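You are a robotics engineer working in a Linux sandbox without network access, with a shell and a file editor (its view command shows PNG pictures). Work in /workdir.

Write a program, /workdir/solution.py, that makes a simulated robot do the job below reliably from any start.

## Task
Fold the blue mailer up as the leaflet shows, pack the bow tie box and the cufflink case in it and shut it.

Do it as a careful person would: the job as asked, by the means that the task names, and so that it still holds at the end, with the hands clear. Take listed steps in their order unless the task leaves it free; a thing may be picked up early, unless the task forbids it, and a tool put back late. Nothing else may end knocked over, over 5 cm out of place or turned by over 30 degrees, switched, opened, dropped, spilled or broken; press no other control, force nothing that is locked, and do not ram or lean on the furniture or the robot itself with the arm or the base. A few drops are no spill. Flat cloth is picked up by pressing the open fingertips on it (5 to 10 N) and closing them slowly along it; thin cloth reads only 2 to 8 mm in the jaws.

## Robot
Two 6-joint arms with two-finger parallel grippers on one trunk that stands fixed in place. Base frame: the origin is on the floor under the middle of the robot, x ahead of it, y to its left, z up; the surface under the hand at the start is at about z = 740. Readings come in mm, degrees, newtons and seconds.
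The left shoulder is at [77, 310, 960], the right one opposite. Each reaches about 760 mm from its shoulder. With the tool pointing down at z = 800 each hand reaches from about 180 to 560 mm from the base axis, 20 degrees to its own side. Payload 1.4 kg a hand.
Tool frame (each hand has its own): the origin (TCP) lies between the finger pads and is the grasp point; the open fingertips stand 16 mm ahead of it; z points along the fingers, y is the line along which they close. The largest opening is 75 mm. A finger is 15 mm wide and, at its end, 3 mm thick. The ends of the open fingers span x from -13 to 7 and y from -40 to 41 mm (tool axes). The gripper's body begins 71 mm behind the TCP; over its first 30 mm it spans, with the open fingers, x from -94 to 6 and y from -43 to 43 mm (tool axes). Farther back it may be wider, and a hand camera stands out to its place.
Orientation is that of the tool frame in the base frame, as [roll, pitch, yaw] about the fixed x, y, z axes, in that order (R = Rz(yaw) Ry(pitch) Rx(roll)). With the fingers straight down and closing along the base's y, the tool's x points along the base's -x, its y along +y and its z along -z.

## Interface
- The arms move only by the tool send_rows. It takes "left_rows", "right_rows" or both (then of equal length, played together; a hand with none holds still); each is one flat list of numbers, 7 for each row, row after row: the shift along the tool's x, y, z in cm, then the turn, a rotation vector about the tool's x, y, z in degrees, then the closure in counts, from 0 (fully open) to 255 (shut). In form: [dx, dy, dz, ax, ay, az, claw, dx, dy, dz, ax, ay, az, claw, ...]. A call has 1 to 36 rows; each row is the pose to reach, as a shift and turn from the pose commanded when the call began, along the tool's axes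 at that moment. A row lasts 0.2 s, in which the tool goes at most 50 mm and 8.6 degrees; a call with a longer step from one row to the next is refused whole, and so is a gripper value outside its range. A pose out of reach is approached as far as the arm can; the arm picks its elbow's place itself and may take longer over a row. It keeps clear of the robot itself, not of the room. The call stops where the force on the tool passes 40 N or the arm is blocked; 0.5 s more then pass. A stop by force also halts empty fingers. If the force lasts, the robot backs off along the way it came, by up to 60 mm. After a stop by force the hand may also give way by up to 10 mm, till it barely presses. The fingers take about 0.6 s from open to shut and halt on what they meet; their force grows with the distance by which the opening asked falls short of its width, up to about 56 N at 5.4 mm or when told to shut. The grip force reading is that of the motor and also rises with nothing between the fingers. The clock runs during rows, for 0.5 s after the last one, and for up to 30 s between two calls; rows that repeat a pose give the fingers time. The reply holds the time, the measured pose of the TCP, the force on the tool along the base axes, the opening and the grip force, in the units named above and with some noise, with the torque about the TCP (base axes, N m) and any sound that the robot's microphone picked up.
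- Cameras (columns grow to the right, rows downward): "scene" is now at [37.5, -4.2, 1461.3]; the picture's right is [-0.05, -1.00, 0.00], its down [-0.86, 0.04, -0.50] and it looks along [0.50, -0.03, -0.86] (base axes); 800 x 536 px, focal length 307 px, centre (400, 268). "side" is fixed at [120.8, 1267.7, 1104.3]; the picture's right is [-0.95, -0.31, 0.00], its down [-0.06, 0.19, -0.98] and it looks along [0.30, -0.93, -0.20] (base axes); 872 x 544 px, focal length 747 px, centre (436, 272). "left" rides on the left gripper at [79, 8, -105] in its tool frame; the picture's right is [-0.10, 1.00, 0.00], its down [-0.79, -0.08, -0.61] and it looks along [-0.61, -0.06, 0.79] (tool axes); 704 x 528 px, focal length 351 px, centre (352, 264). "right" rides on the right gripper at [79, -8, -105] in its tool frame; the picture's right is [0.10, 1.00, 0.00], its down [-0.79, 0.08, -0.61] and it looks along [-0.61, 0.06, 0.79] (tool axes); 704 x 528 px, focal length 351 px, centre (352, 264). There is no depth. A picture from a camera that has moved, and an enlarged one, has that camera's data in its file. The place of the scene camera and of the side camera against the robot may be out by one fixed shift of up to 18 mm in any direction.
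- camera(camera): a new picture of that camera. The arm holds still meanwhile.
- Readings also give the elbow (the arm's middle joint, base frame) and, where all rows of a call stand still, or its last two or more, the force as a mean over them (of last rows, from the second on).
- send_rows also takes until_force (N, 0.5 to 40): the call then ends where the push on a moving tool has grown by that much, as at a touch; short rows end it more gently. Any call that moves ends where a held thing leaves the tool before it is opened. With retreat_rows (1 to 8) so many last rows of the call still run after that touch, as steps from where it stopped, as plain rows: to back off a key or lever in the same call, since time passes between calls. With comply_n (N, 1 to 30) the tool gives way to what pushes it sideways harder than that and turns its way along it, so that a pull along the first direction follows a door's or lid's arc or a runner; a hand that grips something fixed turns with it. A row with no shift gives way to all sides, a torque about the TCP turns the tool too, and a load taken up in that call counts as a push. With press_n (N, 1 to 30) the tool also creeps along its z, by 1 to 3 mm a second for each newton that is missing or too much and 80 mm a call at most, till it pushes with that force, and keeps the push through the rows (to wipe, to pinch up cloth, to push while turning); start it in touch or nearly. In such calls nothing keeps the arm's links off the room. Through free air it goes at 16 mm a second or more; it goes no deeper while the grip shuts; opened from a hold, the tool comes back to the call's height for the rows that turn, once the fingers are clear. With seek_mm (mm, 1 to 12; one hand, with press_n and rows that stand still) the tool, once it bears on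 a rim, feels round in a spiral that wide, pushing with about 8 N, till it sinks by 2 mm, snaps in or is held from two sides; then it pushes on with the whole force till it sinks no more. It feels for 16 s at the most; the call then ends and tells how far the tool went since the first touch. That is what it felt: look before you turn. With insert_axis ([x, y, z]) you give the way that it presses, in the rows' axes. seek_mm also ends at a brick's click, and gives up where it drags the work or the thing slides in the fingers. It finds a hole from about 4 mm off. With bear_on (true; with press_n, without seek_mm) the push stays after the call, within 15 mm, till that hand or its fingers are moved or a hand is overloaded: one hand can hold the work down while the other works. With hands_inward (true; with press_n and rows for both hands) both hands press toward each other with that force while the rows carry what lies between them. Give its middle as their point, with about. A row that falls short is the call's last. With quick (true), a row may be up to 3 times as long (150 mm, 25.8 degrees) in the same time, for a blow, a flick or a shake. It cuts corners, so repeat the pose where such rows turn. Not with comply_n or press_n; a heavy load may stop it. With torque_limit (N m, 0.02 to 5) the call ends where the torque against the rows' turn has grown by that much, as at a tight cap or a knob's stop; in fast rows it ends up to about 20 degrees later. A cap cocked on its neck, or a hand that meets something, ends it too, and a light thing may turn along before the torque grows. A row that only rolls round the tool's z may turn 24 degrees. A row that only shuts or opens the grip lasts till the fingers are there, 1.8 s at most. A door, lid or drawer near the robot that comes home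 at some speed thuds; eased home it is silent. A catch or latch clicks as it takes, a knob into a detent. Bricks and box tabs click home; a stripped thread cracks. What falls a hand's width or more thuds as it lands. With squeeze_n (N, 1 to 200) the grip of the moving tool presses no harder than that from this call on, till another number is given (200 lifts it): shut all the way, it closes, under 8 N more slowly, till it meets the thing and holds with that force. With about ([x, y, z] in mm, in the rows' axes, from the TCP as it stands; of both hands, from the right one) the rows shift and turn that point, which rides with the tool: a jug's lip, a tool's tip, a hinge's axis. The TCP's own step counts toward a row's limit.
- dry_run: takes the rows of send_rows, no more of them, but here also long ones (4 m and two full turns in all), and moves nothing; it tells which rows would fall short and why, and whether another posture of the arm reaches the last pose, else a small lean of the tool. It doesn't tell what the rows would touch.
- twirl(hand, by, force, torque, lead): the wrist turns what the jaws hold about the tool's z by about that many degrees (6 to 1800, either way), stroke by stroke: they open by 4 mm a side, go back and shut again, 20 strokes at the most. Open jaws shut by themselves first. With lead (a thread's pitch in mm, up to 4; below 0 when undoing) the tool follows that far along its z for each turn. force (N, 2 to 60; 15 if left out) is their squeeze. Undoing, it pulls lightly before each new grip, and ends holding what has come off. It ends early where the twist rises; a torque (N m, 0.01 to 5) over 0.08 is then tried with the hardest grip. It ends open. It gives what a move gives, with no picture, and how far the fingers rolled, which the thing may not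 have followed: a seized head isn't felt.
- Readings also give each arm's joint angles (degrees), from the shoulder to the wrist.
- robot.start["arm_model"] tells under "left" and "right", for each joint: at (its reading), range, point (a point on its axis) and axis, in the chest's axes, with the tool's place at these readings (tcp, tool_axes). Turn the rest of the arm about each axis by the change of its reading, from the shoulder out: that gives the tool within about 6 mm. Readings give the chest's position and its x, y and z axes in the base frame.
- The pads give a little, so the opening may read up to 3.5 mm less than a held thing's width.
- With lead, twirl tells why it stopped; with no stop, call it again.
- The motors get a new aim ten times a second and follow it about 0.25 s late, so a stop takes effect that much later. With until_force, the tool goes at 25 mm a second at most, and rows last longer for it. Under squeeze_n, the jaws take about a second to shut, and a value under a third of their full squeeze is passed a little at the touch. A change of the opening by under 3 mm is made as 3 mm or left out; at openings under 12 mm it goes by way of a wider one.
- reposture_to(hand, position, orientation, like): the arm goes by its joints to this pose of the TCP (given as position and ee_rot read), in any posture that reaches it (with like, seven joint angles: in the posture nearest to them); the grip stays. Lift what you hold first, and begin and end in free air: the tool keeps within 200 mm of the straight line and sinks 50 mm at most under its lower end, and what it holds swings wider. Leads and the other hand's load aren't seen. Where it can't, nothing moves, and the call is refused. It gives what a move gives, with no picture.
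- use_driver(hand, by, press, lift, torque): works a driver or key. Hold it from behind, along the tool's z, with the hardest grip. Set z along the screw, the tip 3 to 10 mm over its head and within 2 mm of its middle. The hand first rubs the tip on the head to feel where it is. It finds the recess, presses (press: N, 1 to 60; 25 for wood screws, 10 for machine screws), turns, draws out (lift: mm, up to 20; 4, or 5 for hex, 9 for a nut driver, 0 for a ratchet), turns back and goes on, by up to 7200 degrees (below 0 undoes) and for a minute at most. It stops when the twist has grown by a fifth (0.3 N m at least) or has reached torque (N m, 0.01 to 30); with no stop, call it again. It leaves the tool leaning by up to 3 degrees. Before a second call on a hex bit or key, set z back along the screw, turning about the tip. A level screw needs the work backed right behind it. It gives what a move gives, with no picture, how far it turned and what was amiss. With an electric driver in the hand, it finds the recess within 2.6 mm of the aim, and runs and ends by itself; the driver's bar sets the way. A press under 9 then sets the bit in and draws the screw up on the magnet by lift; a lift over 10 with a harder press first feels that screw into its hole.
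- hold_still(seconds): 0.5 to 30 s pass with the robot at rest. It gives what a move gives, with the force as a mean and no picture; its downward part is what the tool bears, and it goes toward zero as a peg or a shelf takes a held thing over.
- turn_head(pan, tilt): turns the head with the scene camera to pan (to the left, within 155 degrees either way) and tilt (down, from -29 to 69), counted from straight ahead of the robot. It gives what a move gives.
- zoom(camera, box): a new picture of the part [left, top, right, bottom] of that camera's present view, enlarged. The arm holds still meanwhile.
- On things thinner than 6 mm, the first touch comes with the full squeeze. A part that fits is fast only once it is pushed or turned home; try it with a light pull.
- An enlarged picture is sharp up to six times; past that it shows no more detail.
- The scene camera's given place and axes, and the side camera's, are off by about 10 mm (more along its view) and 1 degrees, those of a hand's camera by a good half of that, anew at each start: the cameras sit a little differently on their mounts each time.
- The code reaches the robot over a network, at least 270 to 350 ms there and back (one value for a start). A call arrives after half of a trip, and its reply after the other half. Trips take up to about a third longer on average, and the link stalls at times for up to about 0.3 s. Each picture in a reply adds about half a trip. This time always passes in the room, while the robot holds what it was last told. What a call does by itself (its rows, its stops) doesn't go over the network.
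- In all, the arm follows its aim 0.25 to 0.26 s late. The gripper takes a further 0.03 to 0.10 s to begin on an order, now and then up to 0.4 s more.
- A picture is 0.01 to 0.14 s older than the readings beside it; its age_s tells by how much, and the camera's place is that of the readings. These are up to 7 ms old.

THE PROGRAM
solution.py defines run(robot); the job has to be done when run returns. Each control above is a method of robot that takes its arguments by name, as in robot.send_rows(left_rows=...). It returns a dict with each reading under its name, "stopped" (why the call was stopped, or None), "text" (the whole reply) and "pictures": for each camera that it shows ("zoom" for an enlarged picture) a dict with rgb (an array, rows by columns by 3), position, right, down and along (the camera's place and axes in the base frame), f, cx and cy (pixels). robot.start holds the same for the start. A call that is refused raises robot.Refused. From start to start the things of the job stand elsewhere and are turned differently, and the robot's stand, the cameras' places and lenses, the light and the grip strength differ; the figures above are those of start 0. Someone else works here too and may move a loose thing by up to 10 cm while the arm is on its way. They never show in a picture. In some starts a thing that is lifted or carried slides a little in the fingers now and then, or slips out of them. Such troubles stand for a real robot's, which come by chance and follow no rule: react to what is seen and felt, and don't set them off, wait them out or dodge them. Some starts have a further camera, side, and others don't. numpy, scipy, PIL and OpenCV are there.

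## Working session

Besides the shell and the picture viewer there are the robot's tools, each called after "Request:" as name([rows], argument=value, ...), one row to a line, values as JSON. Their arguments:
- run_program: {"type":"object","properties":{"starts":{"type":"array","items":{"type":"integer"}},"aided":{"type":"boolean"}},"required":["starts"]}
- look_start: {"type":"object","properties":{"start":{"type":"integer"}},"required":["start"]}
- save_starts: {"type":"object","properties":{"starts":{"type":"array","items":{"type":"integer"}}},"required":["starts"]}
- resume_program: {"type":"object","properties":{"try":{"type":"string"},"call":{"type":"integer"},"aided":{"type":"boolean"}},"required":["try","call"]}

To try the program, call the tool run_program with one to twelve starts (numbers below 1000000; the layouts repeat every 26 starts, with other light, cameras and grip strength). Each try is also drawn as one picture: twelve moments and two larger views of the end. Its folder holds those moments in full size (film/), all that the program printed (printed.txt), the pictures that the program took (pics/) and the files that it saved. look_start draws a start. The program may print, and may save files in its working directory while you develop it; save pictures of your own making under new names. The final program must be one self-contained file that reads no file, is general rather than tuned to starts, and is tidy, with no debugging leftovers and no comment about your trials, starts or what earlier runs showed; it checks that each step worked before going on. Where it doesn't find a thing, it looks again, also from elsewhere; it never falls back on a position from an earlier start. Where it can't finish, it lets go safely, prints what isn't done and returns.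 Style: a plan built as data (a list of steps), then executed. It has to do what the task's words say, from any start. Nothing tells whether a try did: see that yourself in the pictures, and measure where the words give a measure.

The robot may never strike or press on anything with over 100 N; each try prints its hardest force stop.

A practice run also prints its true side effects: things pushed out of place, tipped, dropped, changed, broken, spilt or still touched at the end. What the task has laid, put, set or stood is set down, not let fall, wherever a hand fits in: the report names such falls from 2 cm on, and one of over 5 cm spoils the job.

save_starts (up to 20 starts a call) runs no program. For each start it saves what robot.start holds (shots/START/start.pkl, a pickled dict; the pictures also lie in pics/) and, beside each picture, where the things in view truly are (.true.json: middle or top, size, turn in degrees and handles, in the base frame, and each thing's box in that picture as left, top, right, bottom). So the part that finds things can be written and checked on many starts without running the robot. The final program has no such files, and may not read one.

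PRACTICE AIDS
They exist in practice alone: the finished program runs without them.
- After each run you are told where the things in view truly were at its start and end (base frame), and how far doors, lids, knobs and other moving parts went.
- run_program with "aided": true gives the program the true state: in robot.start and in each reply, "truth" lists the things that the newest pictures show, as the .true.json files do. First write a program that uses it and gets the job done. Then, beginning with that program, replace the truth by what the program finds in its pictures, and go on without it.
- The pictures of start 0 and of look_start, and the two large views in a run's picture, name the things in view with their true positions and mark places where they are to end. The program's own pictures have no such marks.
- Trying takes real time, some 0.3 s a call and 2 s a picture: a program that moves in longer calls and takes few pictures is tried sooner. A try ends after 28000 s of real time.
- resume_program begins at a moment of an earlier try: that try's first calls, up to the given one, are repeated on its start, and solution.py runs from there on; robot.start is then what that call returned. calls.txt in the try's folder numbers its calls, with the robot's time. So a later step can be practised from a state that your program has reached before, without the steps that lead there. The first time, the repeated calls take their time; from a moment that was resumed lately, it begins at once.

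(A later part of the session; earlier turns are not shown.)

```bash
cd /workdir; grep -v -E "^right_|^chest|^head|^\['|torque|elbow|joints allow|grip_width|grasp_force" runs/004_start20/printed.txt | cut -c1-400; ls runs/004_start20/pics
```

```text
--- dry
left hand would fall short: row 3 (row 3: the arm can't take that pose from this posture; short by 274.0 mm and 0.0 degrees; no clear posture reaches the last pose from here)
--- still
clock: 1.5
left_position: [321.4, 230.4, 950.8]
left_ee_rot: [179.9, 0.1, 179.9]
left_force: [-0.9, 0.5, -0.6]
left_mean force: [0.02, 0.42, -0.17]
left_joint angles: [12.9, 9.2, 0.0, 101.2, 69.5, 90.2, 12.8]
--- repo
clock: 2.8
left_position: [396.8, 249.3, 850.8]
left_ee_rot: [179.8, -0.1, -179.8]
left_force: [-7.2, -0.3, 0.1]
left_joint angles: [7.7, 30.0, 0.0, 96.5, 53.7, 90.2, 7.8]
--- still
clock: 4.7
left_position: [397.0, 249.4, 850.8]
left_ee_rot: [179.7, -0.1, -179.8]
left_force: [-3.9, 0.2, 0.3]
left_mean force: [-3.17, 0.17, -0.1]
left_joint angles: [7.7, 30.0, 0.0, 96.5, 53.7, 90.2, 7.9]
--- still
clock: 6.0
left_position: [397.1, 249.4, 850.9]
left_ee_rot: [179.7, -0.1, -179.8]
left_force: [-3.1, 0.2, -1.1]
left_mean force: [-2.97, 0.06, -0.16]
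left_joint angles: [7.7, 30.0, 0.0, 96.4, 53.7, 90.2, 7.9]
--- down
clock: 7.4
left_position: [402.9, 248.6, 795.2]
left_ee_rot: [180.0, 0.7, -179.8]
left_force: [1.0, 0.6, 0.7]
left_joint angles: [7.6, 36.1, 0.0, 100.6, 42.5, 90.1, 7.8]
--- touch
clock: 10.2
left_position: [403.6, 248.0, 758.5]
left_ee_rot: [180.0, 0.8, -179.9]
left_force: [-0.1, -1.1, 0.0]
left_joint angles: [7.7, 40.9, 0.0, 102.2, 36.1, 90.1, 7.8]
stopped in row 10 (left hand): the force on the tool changed by as much as was asked; the commanded pose now lies on the row's line, as far along as the tool got
--- still
clock: 11.4
left_position: [403.6, 248.0, 758.5]
left_ee_rot: [180.0, 0.8, -179.9]
left_force: [-0.9, 0.3, -0.3]
left_mean force: [-0.28, -0.37, 0.68]
left_joint angles: [7.7, 40.9, 0.0, 102.2, 36.1, 90.1, 7.8]
--- press
clock: 12.9
left_position: [403.7, 248.0, 758.3]
left_ee_rot: [180.0, 0.8, -179.9]
left_force: [-0.3, -1.3, 1.9]
left_mean force: [0.1, -0.35, 1.76]
left_joint angles: [7.7, 41.0, 0.0, 102.2, 36.0, 90.1, 7.8]
--- press
clock: 14.4
left_position: [403.8, 247.9, 758.1]
left_ee_rot: [180.0, 0.8, -179.9]
left_force: [-1.2, 0.6, 2.7]
left_mean force: [-0.72, 0.26, 3.76]
left_joint angles: [7.7, 41.0, 0.0, 102.2, 36.0, 90.1, 7.8]
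--- press
clock: 16.1
left_position: [403.7, 247.8, 757.8]
left_ee_rot: [180.0, 0.8, -179.9]
left_force: [-1.3, 0.7, 5.0]
left_mean force: [-0.89, 0.01, 5.1]
left_joint angles: [7.7, 41.0, 0.0, 102.2, 35.9, 90.1, 7.8]
--- press
clock: 17.6
left_position: [403.7, 247.6, 757.6]
left_ee_rot: [180.0, 0.8, -179.9]
left_force: [-1.0, 0.3, 6.6]
left_mean force: [-2.71, 0.38, 6.56]
left_joint angles: [7.7, 41.1, 0.0, 102.2, 35.9, 90.1, 7.8]
--- press
clock: 19.0
left_position: [403.7, 247.9, 757.4]
left_ee_rot: [180.0, 0.8, -179.9]
left_force: [-2.6, -0.2, 9.0]
left_mean force: [-2.95, 0.4, 8.25]
left_joint angles: [7.7, 41.1, 0.0, 102.2, 35.9, 90.1, 7.8]
--- up
clock: 20.3
left_position: [395.4, 249.3, 775.0]
left_ee_rot: [179.8, -0.9, -179.9]
left_force: [-0.1, 0.2, -2.6]
left_joint angles: [7.6, 38.6, 0.0, 102.1, 40.2, 90.1, 7.7]
--- cam
taken
--- cam
taken
--- cam
taken
000_left.json
000_left.png
000_right.json
000_right.png
000_scene.json
000_scene.png
000_side.json
000_side.png
018_left.json
018_left.png
019_scene.json
019_scene.png
020_side.json
020_side.png
```

View /workdir/runs/004_start20/film.png

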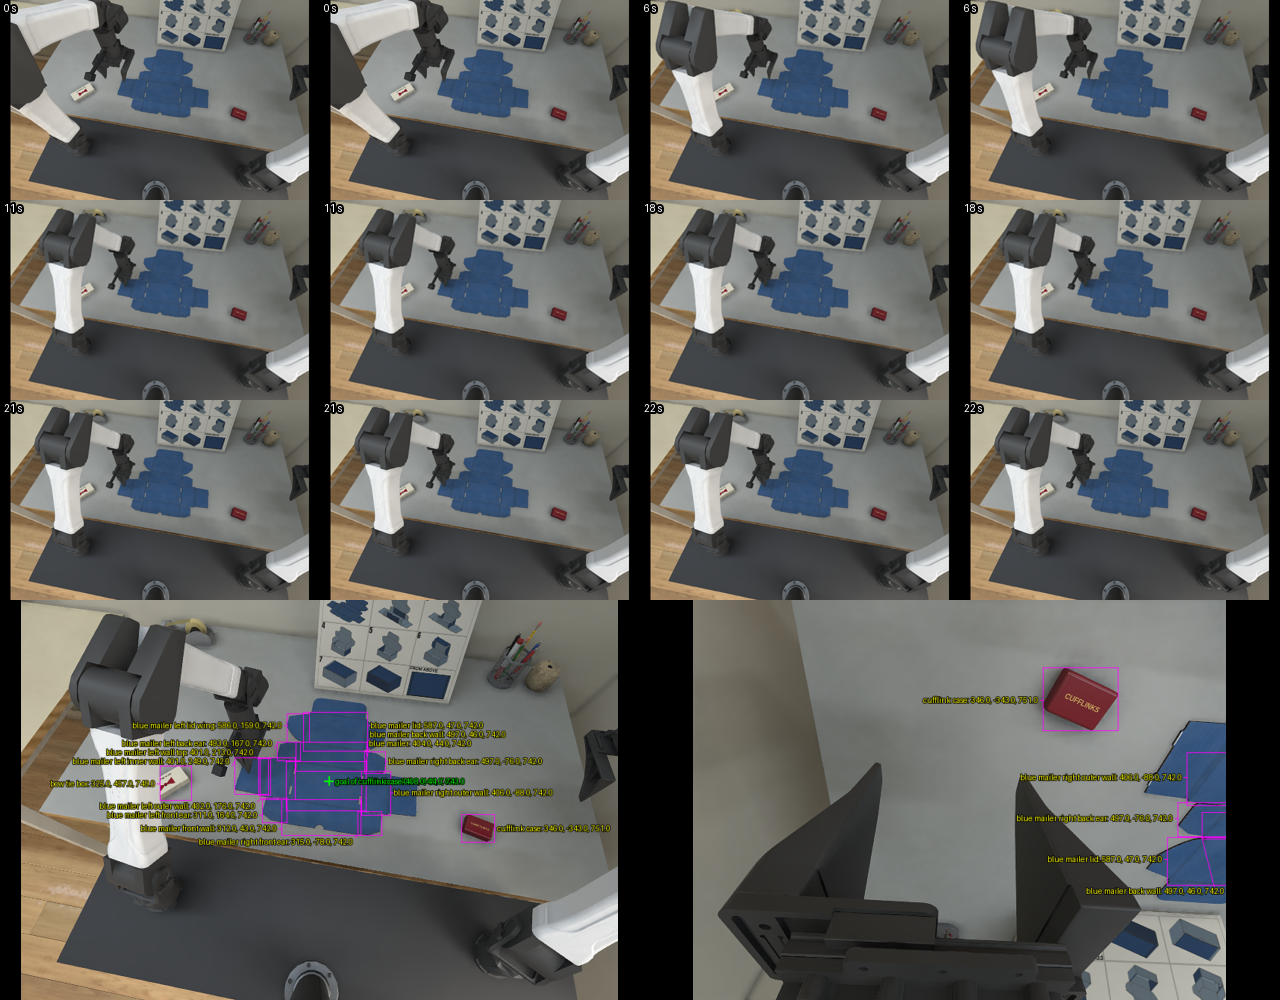

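```bash
cd /workdir; cat > solution.py <<'E'
import numpy as np, json, time, pickle
def run(robot):
    out=[]
    robot.reposture_to(hand='left',position=[330,520,950],orientation=[180,0,180])
    for b in [[230,190,480,410],[230,280,365,370],[345,280,480,370],[270,190,405,280],[290,320,425,410]]:
        out.append(robot.zoom(camera='scene',box=b))
    for g in (0,255):
      for yaw in (180,90,270):
        robot.reposture_to(hand='left',position=[330,450,900],orientation=[180,0,yaw])
        r=robot.send_rows(left_rows=[0,0,0,0,0,0,g]*5)
        c=robot.start['pictures']['side']
        d=np.array(r['left_position'])+[0,0,80]-c['position']
        x=c['cx']+c['f']*d@c['right']/(d@c['along']); y=c['cy']+c['f']*d@c['down']/(d@c['along'])
        z=robot.zoom(camera='side',box=[int(x-150),int(y-100),int(x+150),int(y+100)])
        z['pose']=(r['left_position'],r['left_ee_rot'])
        out.append(z)
      out.append(robot.camera(camera='left'))
    pickle.dump(out,open('out.pkl','wb'))
E
```

```text
(no output)
```

Request:
run_program(starts=[22])

```text
start 22: the program ran to its end; ended at 31 s after 26 calls; force stops 0; side effects: none; picture: runs/005_start22/film.png
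truly, at the start (base frame, mm): blue mailer middle [433.0, -52.0, 741.0], turned -89.0 degrees; bow tie box middle [623.0, 231.0, 749.0], turned 66.0 degrees; blue mailer inside top [437.0, -52.0, 743.0], turned -89.0 degrees; cufflink case middle [551.0, -270.0, 751.0], turned 177.0 degrees; blue mailer right inner wall middle [435.0, -257.0, 741.0], turned to 0.0 degrees (shut 90.0, open 0.0); blue mailer right wall top middle [434.0, -221.0, 741.0], turned to 0.0 degrees (shut 90.0, open 0.0); blue mailer left inner wall middle [431.0, 153.0, 741.0], turned to 0.0 degrees (shut 90.0, open 0.0); blue mailer right front ear middle [343.0, -174.0, 741.0], turned to -0.0 degrees (shut 90.0, open 0.0); blue mailer right outer wall middle [434.0, -184.0, 741.0], turned to -0.0 degrees (shut 90.0, open 0.0); blue mailer left wall top middle [431.0, 117.0, 741.0], turned to 0.0 degrees (shut 90.0, open 0.0)
truly, at the end (base frame, mm): blue mailer middle [433.0, -52.0, 741.0], turned -89.0 degrees; bow tie box middle [623.0, 231.0, 749.0], turned 66.0 degrees; blue mailer inside top [437.0, -52.0, 743.0], turned -89.0 degrees; cufflink case middle [551.0, -270.0, 751.0], turned 177.0 degrees; blue mailer left inner wall middle [431.0, 153.0, 741.0], turned to 0.0 degrees (shut 90.0, open 0.0); blue mailer left wall top middle [431.0, 117.0, 741.0], turned to 0.0 degrees (shut 90.0, open 0.0); blue mailer right inner wall middle [435.0, -257.0, 741.0], turned to 0.0 degrees (shut 90.0, open 0.0); blue mailer right wall top middle [434.0, -221.0, 741.0], turned to 0.0 degrees (shut 90.0, open 0.0); blue mailer left front ear middle [340.0, 69.0, 741.0], turned to -0.0 degrees (shut 90.0, open 0.0); blue mailer left outer wall middle [431.0, 80.0, 741.0], turned to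 -0.0 degrees (shut 90.0, open 0.0); blue mailer right front ear middle [343.0, -174.0, 741.0], turned to -0.0 degrees (shut 90.0, open 0.0); blue mailer right outer wall middle [434.0, -184.0, 741.0], turned to -0.0 degrees (shut 90.0, open 0.0); blue mailer left back ear middle [523.0, 70.0, 741.0], turned to 0.0 degrees (shut 90.0, open 0.0)
truly, parts that move: blue mailer right inner wall turns from 90 (shut) to 0 (open) degrees: 0 at the start, 0 to 0 on the way, 0 at the end; blue mailer right wall top turns from 90 (shut) to 0 (open) degrees: 0 at the start, 0 to 0 on the way, 0 at the end; blue mailer left inner wall turns from 90 (shut) to 0 (open) degrees: 0 at the start, 0 to 0 on the way, 0 at the end; blue mailer right front ear turns from 90 (shut) to 0 (open) degrees: -0 at the start, -0 to -0 on the way, -0 at the end; blue mailer right outer wall turns from 90 (shut) to 0 (open) degrees: -0 at the start, -0 to -0 on the way, -0 at the end; blue mailer left wall top turns from 90 (shut) to 0 (open) degrees: 0 at the start, 0 to 0 on the way, 0 at the end; blue mailer left front ear turns from 90 (shut) to 0 (open) degrees: -0 at the start, -0 to -0 on the way, -0 at the end; blue mailer left outer wall turns from 90 (shut) to 0 (open) degrees: -0 at the start, -0 to -0 on the way, -0 at the end
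```

```bash
cd /workdir; python3 - <<'E'
import pickle,cv2,numpy as np
o=pickle.load(open('runs/005_start22/out.pkl','rb'))
g=lambda r:list(r['pictures'].values())[0]
ims=[g(o[i])['rgb'][:,:,::-1] for i in (5,6,7,9,10,11)]
ims=[np.clip((i/255.)**0.55*255,0,255).astype(np.uint8)[:,130:760] for i in ims]
cv2.imwrite('view/a.png',np.vstack([np.hstack(ims[:3]),np.hstack(ims[3:])]))
# rectify
def rect(p,c,yaw,s=2.5,U=260,V0=-140,V1=315):
    u,v=np.meshgrid(np.arange(-U,U,1/s),np.arange(V1,V0,-1/s))
    a=np.radians(yaw)
    P=np.stack([c[0]+u*np.cos(a)-v*np.sin(a),c[1]+u*np.sin(a)+v*np.cos(a),0*u+743],-1)-p['position']
    z=P@p['along']
    return cv2.remap(p['rgb'][:,:,::-1],(p['cx']+p['f']*(P@p['right'])/z).astype('f4'),(p['cy']+p['f']*(P@p['down'])/z).astype('f4'),cv2.INTER_CUBIC)
cv2.imwrite('view/b.png',rect(g(o[0]),(433,-52),-89))
E
```

```text
(no output)
```

View /workdir/view/a.png

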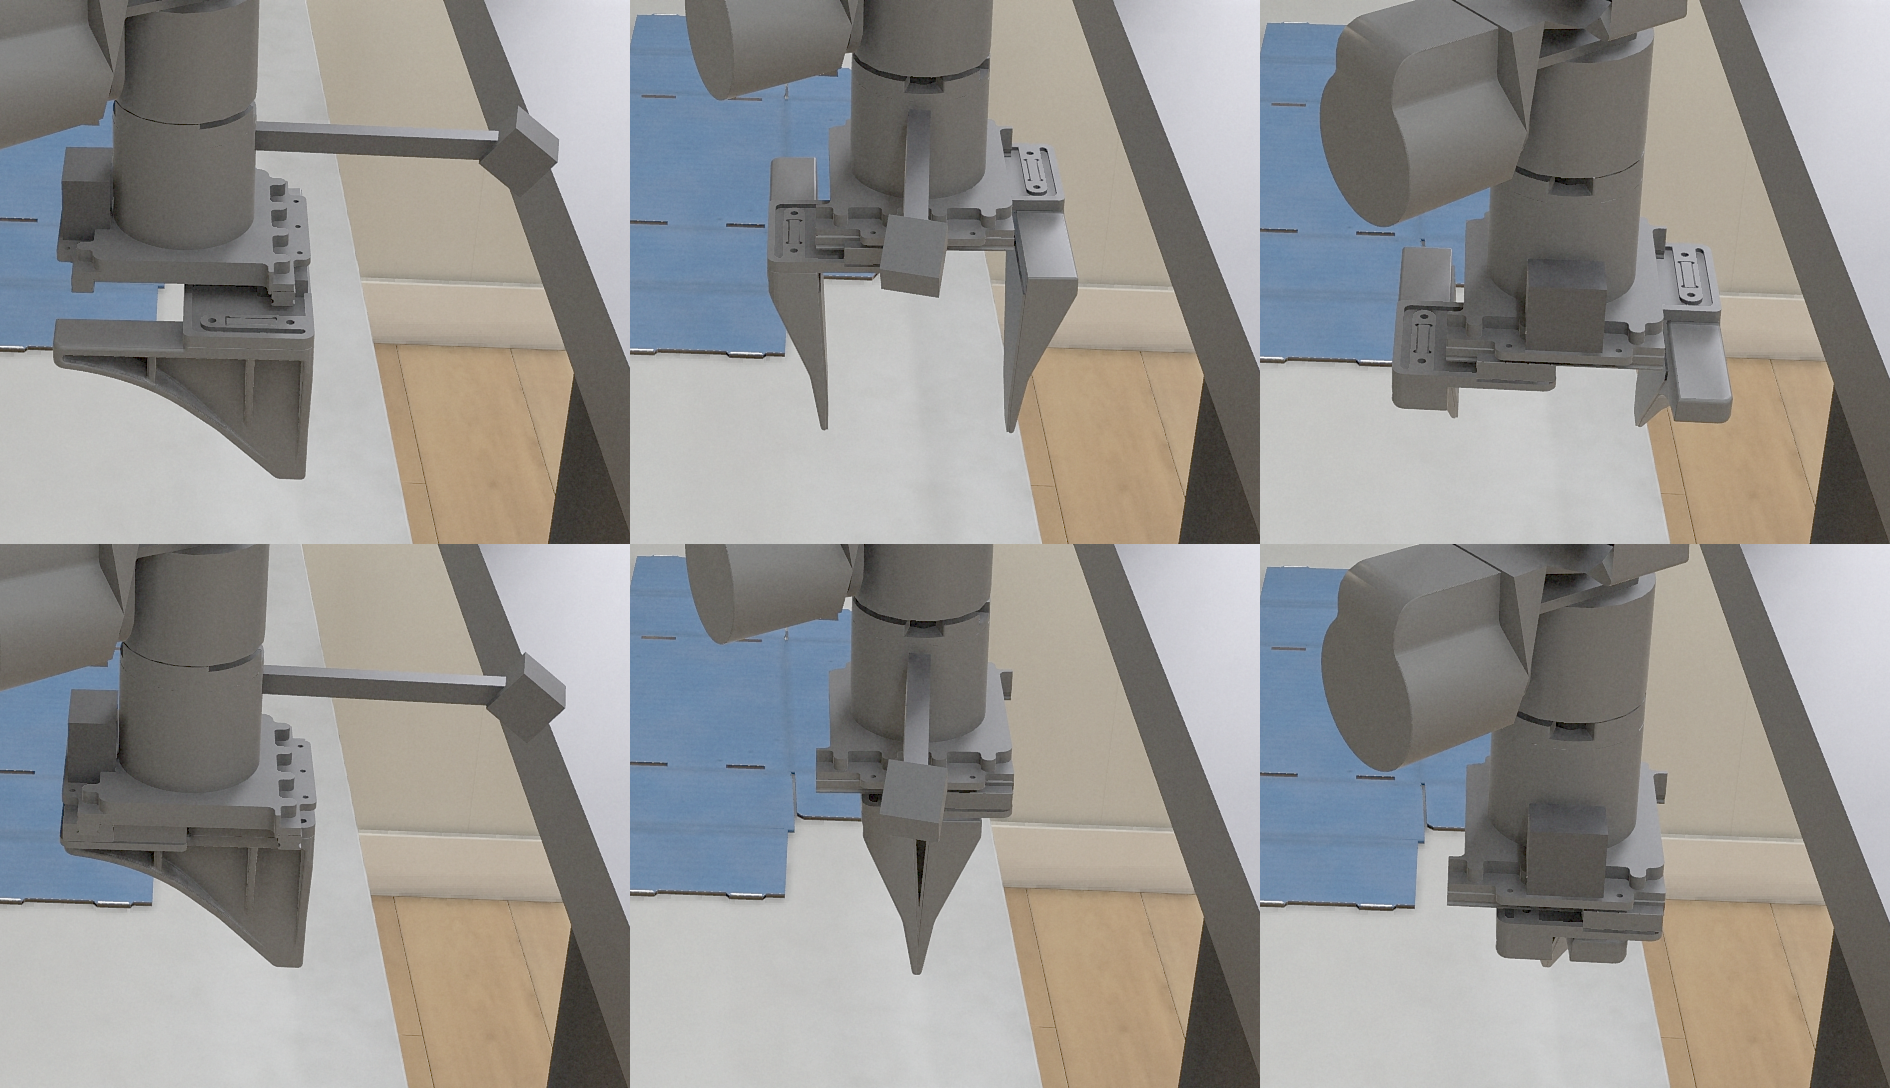

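View /workdir/view/b.png

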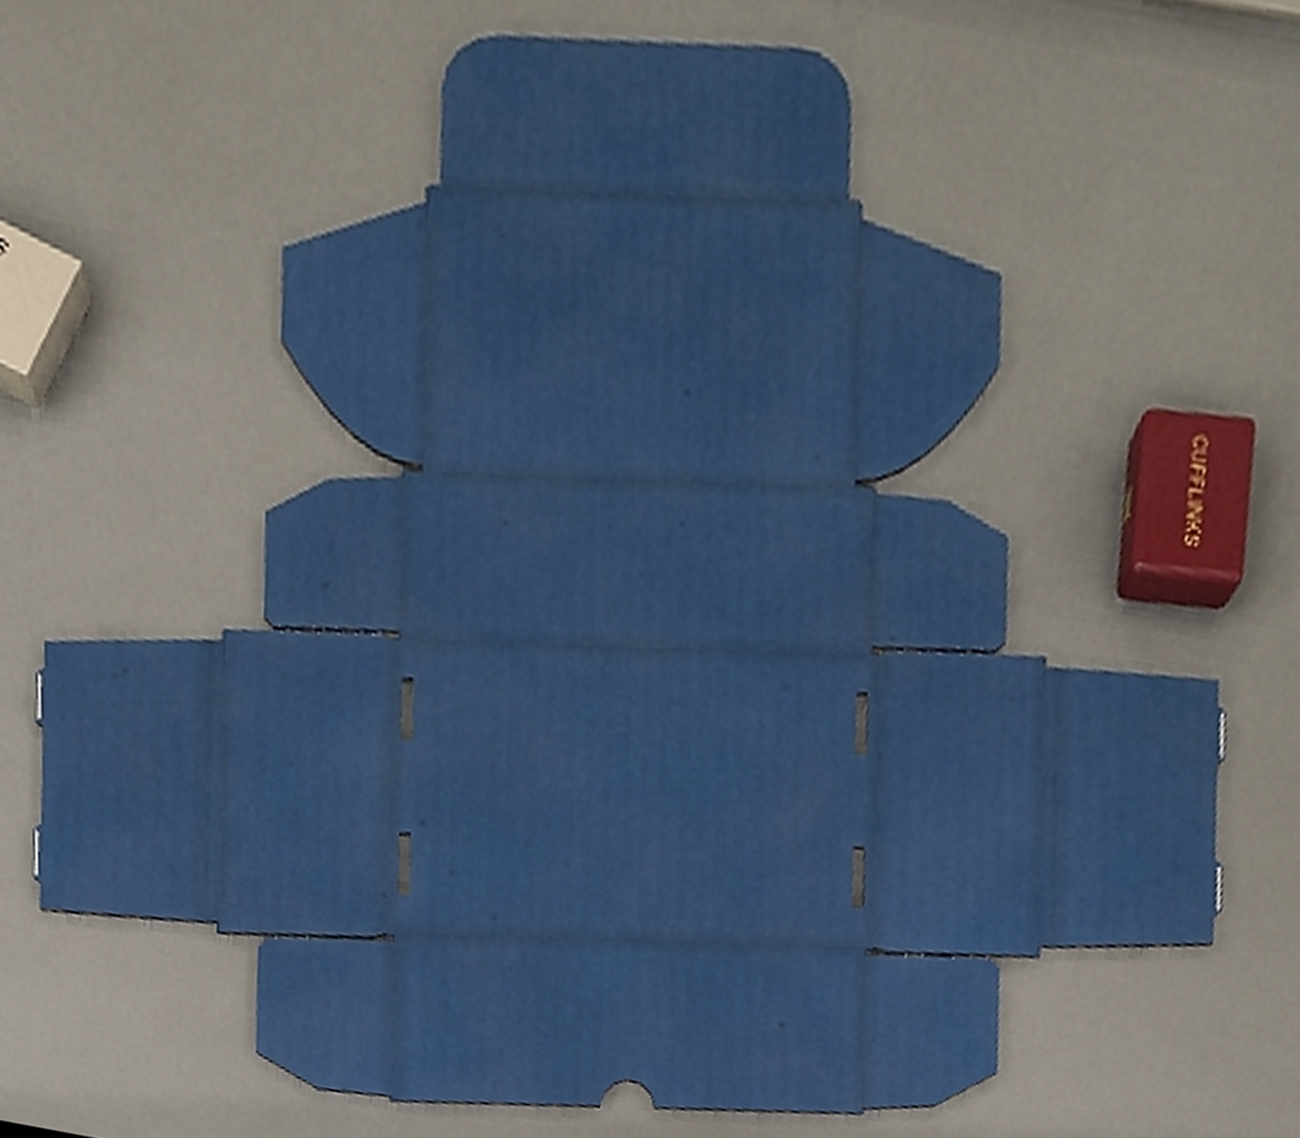

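```bash
cd /workdir; python3 - <<'E'
import cv2,numpy as np
im=cv2.imread('view/b.png')
src=np.float32([(427,186),(862,201),(389,1100),(863,1113),(224,630),(218,932),(1046,657),(1039,957)])
best=None
for w in (59,60,60.5,61):
  for f in (-124,-125,-126,-127):
    dst=np.float32([(-87,240.6),(87,240.6),(-95,f),(95,f),(-165.3,w),(-165.3,-w),(165.3,w),(165.3,-w)])
    H,_=cv2.findHomography(src,dst); e=np.abs(cv2.perspectiveTransform(src[None],H)[0]-dst).mean()
    if best is None or e<best[0]: best=(e,w,f,H)
print(best[:3]); H=best[3]
b=im.astype(float); m=((b[...,0]-b[...,2])>14).astype(np.uint8)
m=cv2.morphologyEx(m,cv2.MORPH_OPEN,np.ones((3,3)))
c=max(cv2.findContours(m,cv2.RETR_EXTERNAL,cv2.CHAIN_APPROX_NONE)[0],key=len)
a=cv2.approxPolyDP(c,2.2,True).astype('f4')
P=cv2.perspectiveTransform(a,H)[:,0]
print(' '.join('(%.1f,%.1f)'%tuple(p) for p in P))
pts=np.float32([(402,677),(414,739),(399,832),(411,895),(858,692),(867,753),(853,846),(864,908),(38,669),(36,725),(35,826),(34,882),(1226,710),(1222,911),(410,470),(870,485),(400,638),(870,656),(398,936),(866,950)])
print(cv2.perspectiveTransform(pts[None],H)[0].round(1).tolist())
E
python3 - <<'E'
import pickle,cv2,numpy as np
o=pickle.load(open('/workdir/runs/005_start22/out.pkl','rb'))
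g=lambda r:list(r['pictures'].values())[0]
a=g(o[9])['rgb'][:,:,::-1]
b=g(o[12])['rgb'][:,:,::-1]
c=cv2.resize(a[300:420,130:330],None,fx=4,fy=4,interpolation=cv2.INTER_CUBIC)
M=np.zeros((528,1504,3),np.uint8); M[:480,:800]=c; M[:,800:]=b
cv2.imwrite('/workdir/view/a.png',M)
for i in (5,9,10):
    p=g(o[i]); d=np.array(o[i]['pose'][0])-p['position']; z=d@p['along']; print(o[i]['pose'],'mm/px',z/p['f'],p['cx']+p['f']*(d@p['right'])/z-130,p['cy']+p['f']*(d@p['down'])/z,p['down'],p['right'],d/np.linalg.norm(d))
E
```

```text
(np.float32(0.16800594), 60.5, -126)
(-68.8,299.8) (-74.7,296.0) (-80.5,287.8) (-82.0,281.4) (-82.0,242.8) (-86.8,240.2) (-87.9,235.0) (-97.4,230.6) (-143.0,215.1) (-144.6,212.7) (-144.3,178.0) (-139.4,169.7) (-125.9,151.4) (-111.6,138.3) (-105.6,134.1) (-95.9,130.5) (-89.5,130.3) (-87.9,128.3) (-89.0,127.1) (-94.2,126.9) (-97.4,124.0) (-124.5,122.3) (-149.1,108.3) (-149.1,67.1) (-144.2,61.6) (-164.2,61.0) (-166.9,56.5) (-236.3,53.5) (-236.5,44.2) (-238.1,42.2) (-237.4,24.2) (-238.6,22.6) (-236.5,17.8) (-236.7,-18.2) (-238.6,-20.7) (-238.3,-41.1) (-236.6,-43.9) (-236.5,-51.9) (-223.3,-53.9) (-166.5,-56.2) (-165.2,-60.2) (-144.8,-60.3) (-144.0,-61.1) (-149.5,-66.9) (-148.7,-108.3) (-124.4,-122.1) (-97.9,-123.7) (-94.7,-126.1) (-11.0,-125.6) (-9.1,-120.3) (-6.0,-117.0) (0.8,-114.8) (6.5,-117.0) (12.3,-125.7) (94.2,-125.8) (96.2,-123.7) (123.6,-121.7) (149.2,-106.8) (149.1,-66.0) (144.5,-60.4) (163.5,-60.3) (166.6,-55.7) (234.2,-52.5) (235.4,-50.4) (235.2,-43.1) (236.7,-40.3) (236.0,-24.1) (237.1,-21.7) (235.0,-16.5) (235.0,17.0) (236.5,21.1) (235.7,37.2) (236.8,40.5) (235.2,43.3) (234.5,52.9) (201.7,55.5) (167.7,56.0) (164.9,57.5) (163.6,60.3) (145.4,61.3) (148.8,70.3) (148.0,108.5) (124.7,121.8) (96.5,123.6) (94.0,126.0) (87.9,127.8) (88.3,129.0) (104.3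,133.5) (116.6,142.0) (127.2,153.1) (137.8,167.5) (143.6,177.8) (143.2,213.0) (87.6,233.5) (86.3,239.5) (83.1,240.6) (81.4,242.9) (81.4,280.5) (79.2,288.8) (75.9,293.4) (69.4,298.8) (59.3,301.2) (-56.4,301.8)
[[-93.5, 44.0], [-88.19999694824219, 19.299999237060547], [-93.5, -18.200000762939453], [-88.19999694824219, -43.29999923706055], [89.69999694824219, 43.900001525878906], [93.9000015258789, 19.399999618530273], [89.0999984741211, -18.200000762939453], [94.0, -43.0], [-238.89999389648438, 42.599998474121094], [-239.3000030517578, 20.100000381469727], [-239.0, -20.299999237060547], [-239.10000610351562, -42.70000076293945], [238.39999389648438, 41.29999923706055], [238.8000030517578, -39.79999923706055], [-91.80000305175781, 127.0], [92.80000305175781, 127.0999984741211], [-94.5999984741211, 59.599998474121094], [94.30000305175781, 58.5], [-93.0999984741211, -60.0], [95.19999694824219, -59.900001525878906]]
([329.5, 451.4, 897.2], [-180.0, -0.7, 179.8]) mm/px 0.41972241845820824 295.45271196672513 438.4272354097502 [-0.0216  0.4163 -0.9089] [-0.9987 -0.0517  0.    ] [-0.09108779 -0.81431117 -0.57323671]
([328.2, 450.3, 900.4], [179.8, 0.2, -179.7]) mm/px 0.4195272543907118 296.11217749435224 438.8485234224983 [-0.0216  0.4163 -0.9089] [-0.9987 -0.0517  0.    ] [-0.09265767 -0.81632439 -0.57011319]
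([329.2, 451.4, 897.4], [-179.3, 0.2, 90.5]) mm/px 0.41967446253751167 296.1983610708814 438.0534132348085 [-0.0216  0.4163 -0.9089] [-0.9987 -0.0517  0.    ] [-0.09143934 -0.81439228 -0.5730655 ]
```

View /workdir/view/a.png

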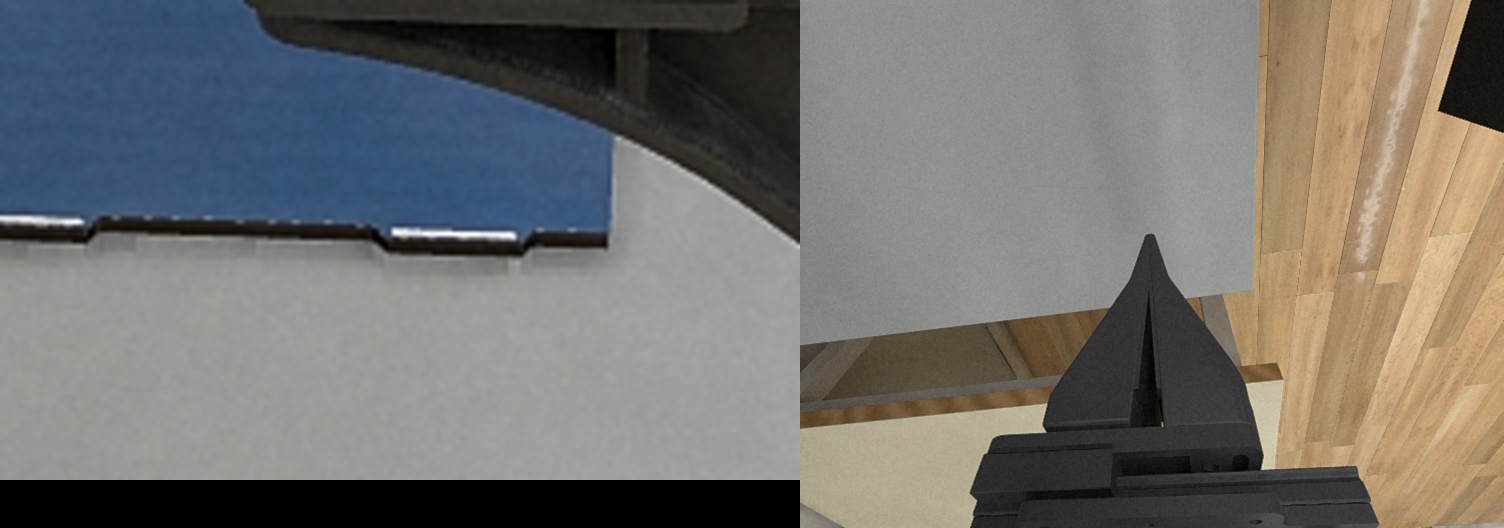

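```bash
cd /workdir
python3 - <<'E'
import pickle,cv2,numpy as np,json
np.set_printoptions(precision=1,suppress=True,linewidth=200)
def ray(p,x,y): return p['along']+p['right']*(x-p['cx'])/p['f']+p['down']*(y-p['cy'])/p['f']
d=pickle.load(open('shots/0/start.pkl','rb'))['pictures']
def tri(a,b):
    A=np.zeros((3,3));B=np.zeros(3)
    for p,xy in ((d['scene'],a),(d['side'],b)):
        r=ray(p,*xy);r/=np.linalg.norm(r);M=np.eye(3)-np.outer(r,r);A+=M;B+=M@p['position']
    return np.linalg.solve(A,B)
print('platform top front left',tri((137,397),(627,347)))
for xy in ((627,381),(627,347)):
    r=ray(d['side'],*xy); print(d['side']['position']+r*(400-d['side']['position'][1])/r[1])
print('leaflet top left',tri((279,67),(133,171)),'top right',tri((433,62),(263,158)),'bottom left',tri((298,179),(228,335)))
ims=[]
for s in range(26):
    p=pickle.load(open(f'shots/{s}/start.pkl','rb'))['pictures']['scene']
    y,x=np.meshgrid(np.arange(700,-700,-4.),np.arange(1000,100,-4.))
    P=np.stack([x,y,0*x+740],-1)-p['position']; z=P@p['along']
    im=cv2.remap(p['rgb'][:,:,::-1].copy(),(p['cx']+p['f']*(P@p['right'])/z).astype('f4'),(p['cy']+p['f']*(P@p['down'])/z).astype('f4'),cv2.INTER_LINEAR)
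    for xx in (300,400,500,600,700): im[(1000-xx)//4,::4]=(0,255,255) if xx==400 else (0,120,120)
    im[::4,175]=(0,255,255)
    cv2.putText(im,str(s),(5,20),0,0.7,(0,255,255),2); ims.append(im)
ims+= [0*im]*4
cv2.imwrite('view/a.png',np.vstack([np.hstack(ims[i*5:i*5+5]) for i in range(6)])[:-110])
m=pickle.load(open('shots/20/start.pkl','rb'))['arm_model']
for s in (0,1,20):
  m=pickle.load(open(f'shots/{s}/start.pkl','rb'))['arm_model']
  for h in m:
    a=m[h]; from scipy.spatial.transform import Rotation as Ro
    P=np.array(a['point']+[a['tcp']]); A=np.array(a['axis']); T=np.array(a['tool_axes'])
    for j in (0,1,3,4,5,6):
        R=Ro.from_rotvec(-A[j]*np.radians(a['at'][j]-(90 if j==5 else 0))).as_matrix()
        P[j+1:]=(P[j+1:]-P[j])@R.T+P[j]; A[j+1:]=A[j+1:]@R.T; T=T@R.T
    print(h,P[[0,1,3,4,5,6,7]].round(1).tolist(),A[[0,1,3,4,5,6]].round(2).tolist(),T.round(3).tolist())
E
```

```text
platform top front left [152.  471.6 860.2]
[165.  400.  798.6]
[167.1 400.  840.4]
leaflet top left [ 945.8  280.2 1018.3] top right [ 961.1 -141.3 1015.4] bottom left [787.6 282.3 764. ]
left [[60.0, 300.0, -40.9], [80.0, 300.0, 0.0], [80.0, 300.0, 263.9], [20.0, 300.0, 509.0], [-19.5, 300.0, 583.0], [19.9, 300.0, 618.3], [64.0, 300.0, 749.3]] [[0.0, 0.0, -1.0], [0.0, 1.0, 0.0], [0.0, 1.0, 0.0], [0.0, 1.0, 0.0], [-1.0, 0.0, 0.0], [-0.0, 0.0, -1.0]] [[1.0, 0.0, 0.0], [-0.0, 1.0, 0.0], [0.0, -0.0, 1.0]]
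right [[60.0, -300.0, -40.9], [80.0, -300.0, 0.0], [80.0, -300.0, 264.0], [20.0, -300.0, 509.1], [-19.5, -300.0, 583.0], [20.0, -300.1, 618.4], [64.0, -300.0, 749.3]] [[0.0, 0.0, 1.0], [-0.0, 1.0, 0.0], [-0.0, 1.0, 0.0], [-0.0, 1.0, -0.0], [1.0, 0.0, -0.0], [0.0, -0.0, 1.0]] [[1.0, 0.0, -0.0], [0.0, 1.0, 0.0], [0.0, -0.0, 1.0]]
left [[60.0, 300.0, -40.9], [80.0, 300.0, -0.0], [80.0, 300.0, 264.0], [19.9, 300.0, 509.0], [-19.6, 300.0, 583.0], [19.9, 300.0, 618.3], [64.0, 300.0, 749.3]] [[0.0, 0.0, -1.0], [-0.0, 1.0, 0.0], [-0.0, 1.0, 0.0], [-0.0, 1.0, -0.0], [-1.0, -0.0, -0.0], [0.0, 0.0, -1.0]] [[1.0, -0.0, 0.0], [0.0, 1.0, 0.0], [-0.0, -0.0, 1.0]]
right [[60.0, -300.0, -40.9], [80.0, -300.0, 0.0], [79.9, -299.9, 264.0], [19.9, -299.9, 509.0], [-19.5, -299.9, 583.0], [20.0, -300.0, 618.3], [63.9, -300.0, 749.3]] [[0.0, 0.0, 1.0], [-0.0, 1.0, 0.0], [-0.0, 1.0, 0.0], [-0.0, 1.0, 0.0], [1.0, 0.0, 0.0], [-0.0, 0.0, 1.0]] [[1.0, 0.0, 0.0], [-0.0, 1.0, -0.0], [-0.0, 0.0, 1.0]]
left [[60.0, 300.0, -40.9], [80.0, 300.0, 0.0], [80.0, 299.9, 264.0], [20.0, 300.0, 509.0], [-19.6, 300.0, 583.0], [20.0, 300.0, 618.3], [64.0, 300.0, 749.2]] [[0.0, 0.0, -1.0], [0.0, 1.0, 0.0], [0.0, 1.0, -0.0], [0.0, 1.0, -0.0], [-1.0, 0.0, -0.0], [0.0, 0.0, -1.0]] [[1.0, -0.0, 0.0], [0.0, 1.0, 0.0], [-0.0, -0.0, 1.0]]
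right [[60.0, -300.0, -40.9], [80.0, -300.0, 0.0], [80.0, -299.9, 264.1], [20.0, -300.0, 509.1], [-19.4, -299.9, 583.1], [20.1, -300.0, 618.4], [64.0, -300.0, 749.4]] [[0.0, 0.0, 1.0], [0.0, 1.0, 0.0], [0.0, 1.0, -0.0], [0.0, 1.0, 0.0], [1.0, -0.0, 0.0], [-0.0, -0.0, 1.0]] [[1.0, -0.0, 0.0], [0.0, 1.0, -0.0], [-0.0, -0.0, 1.0]]
```

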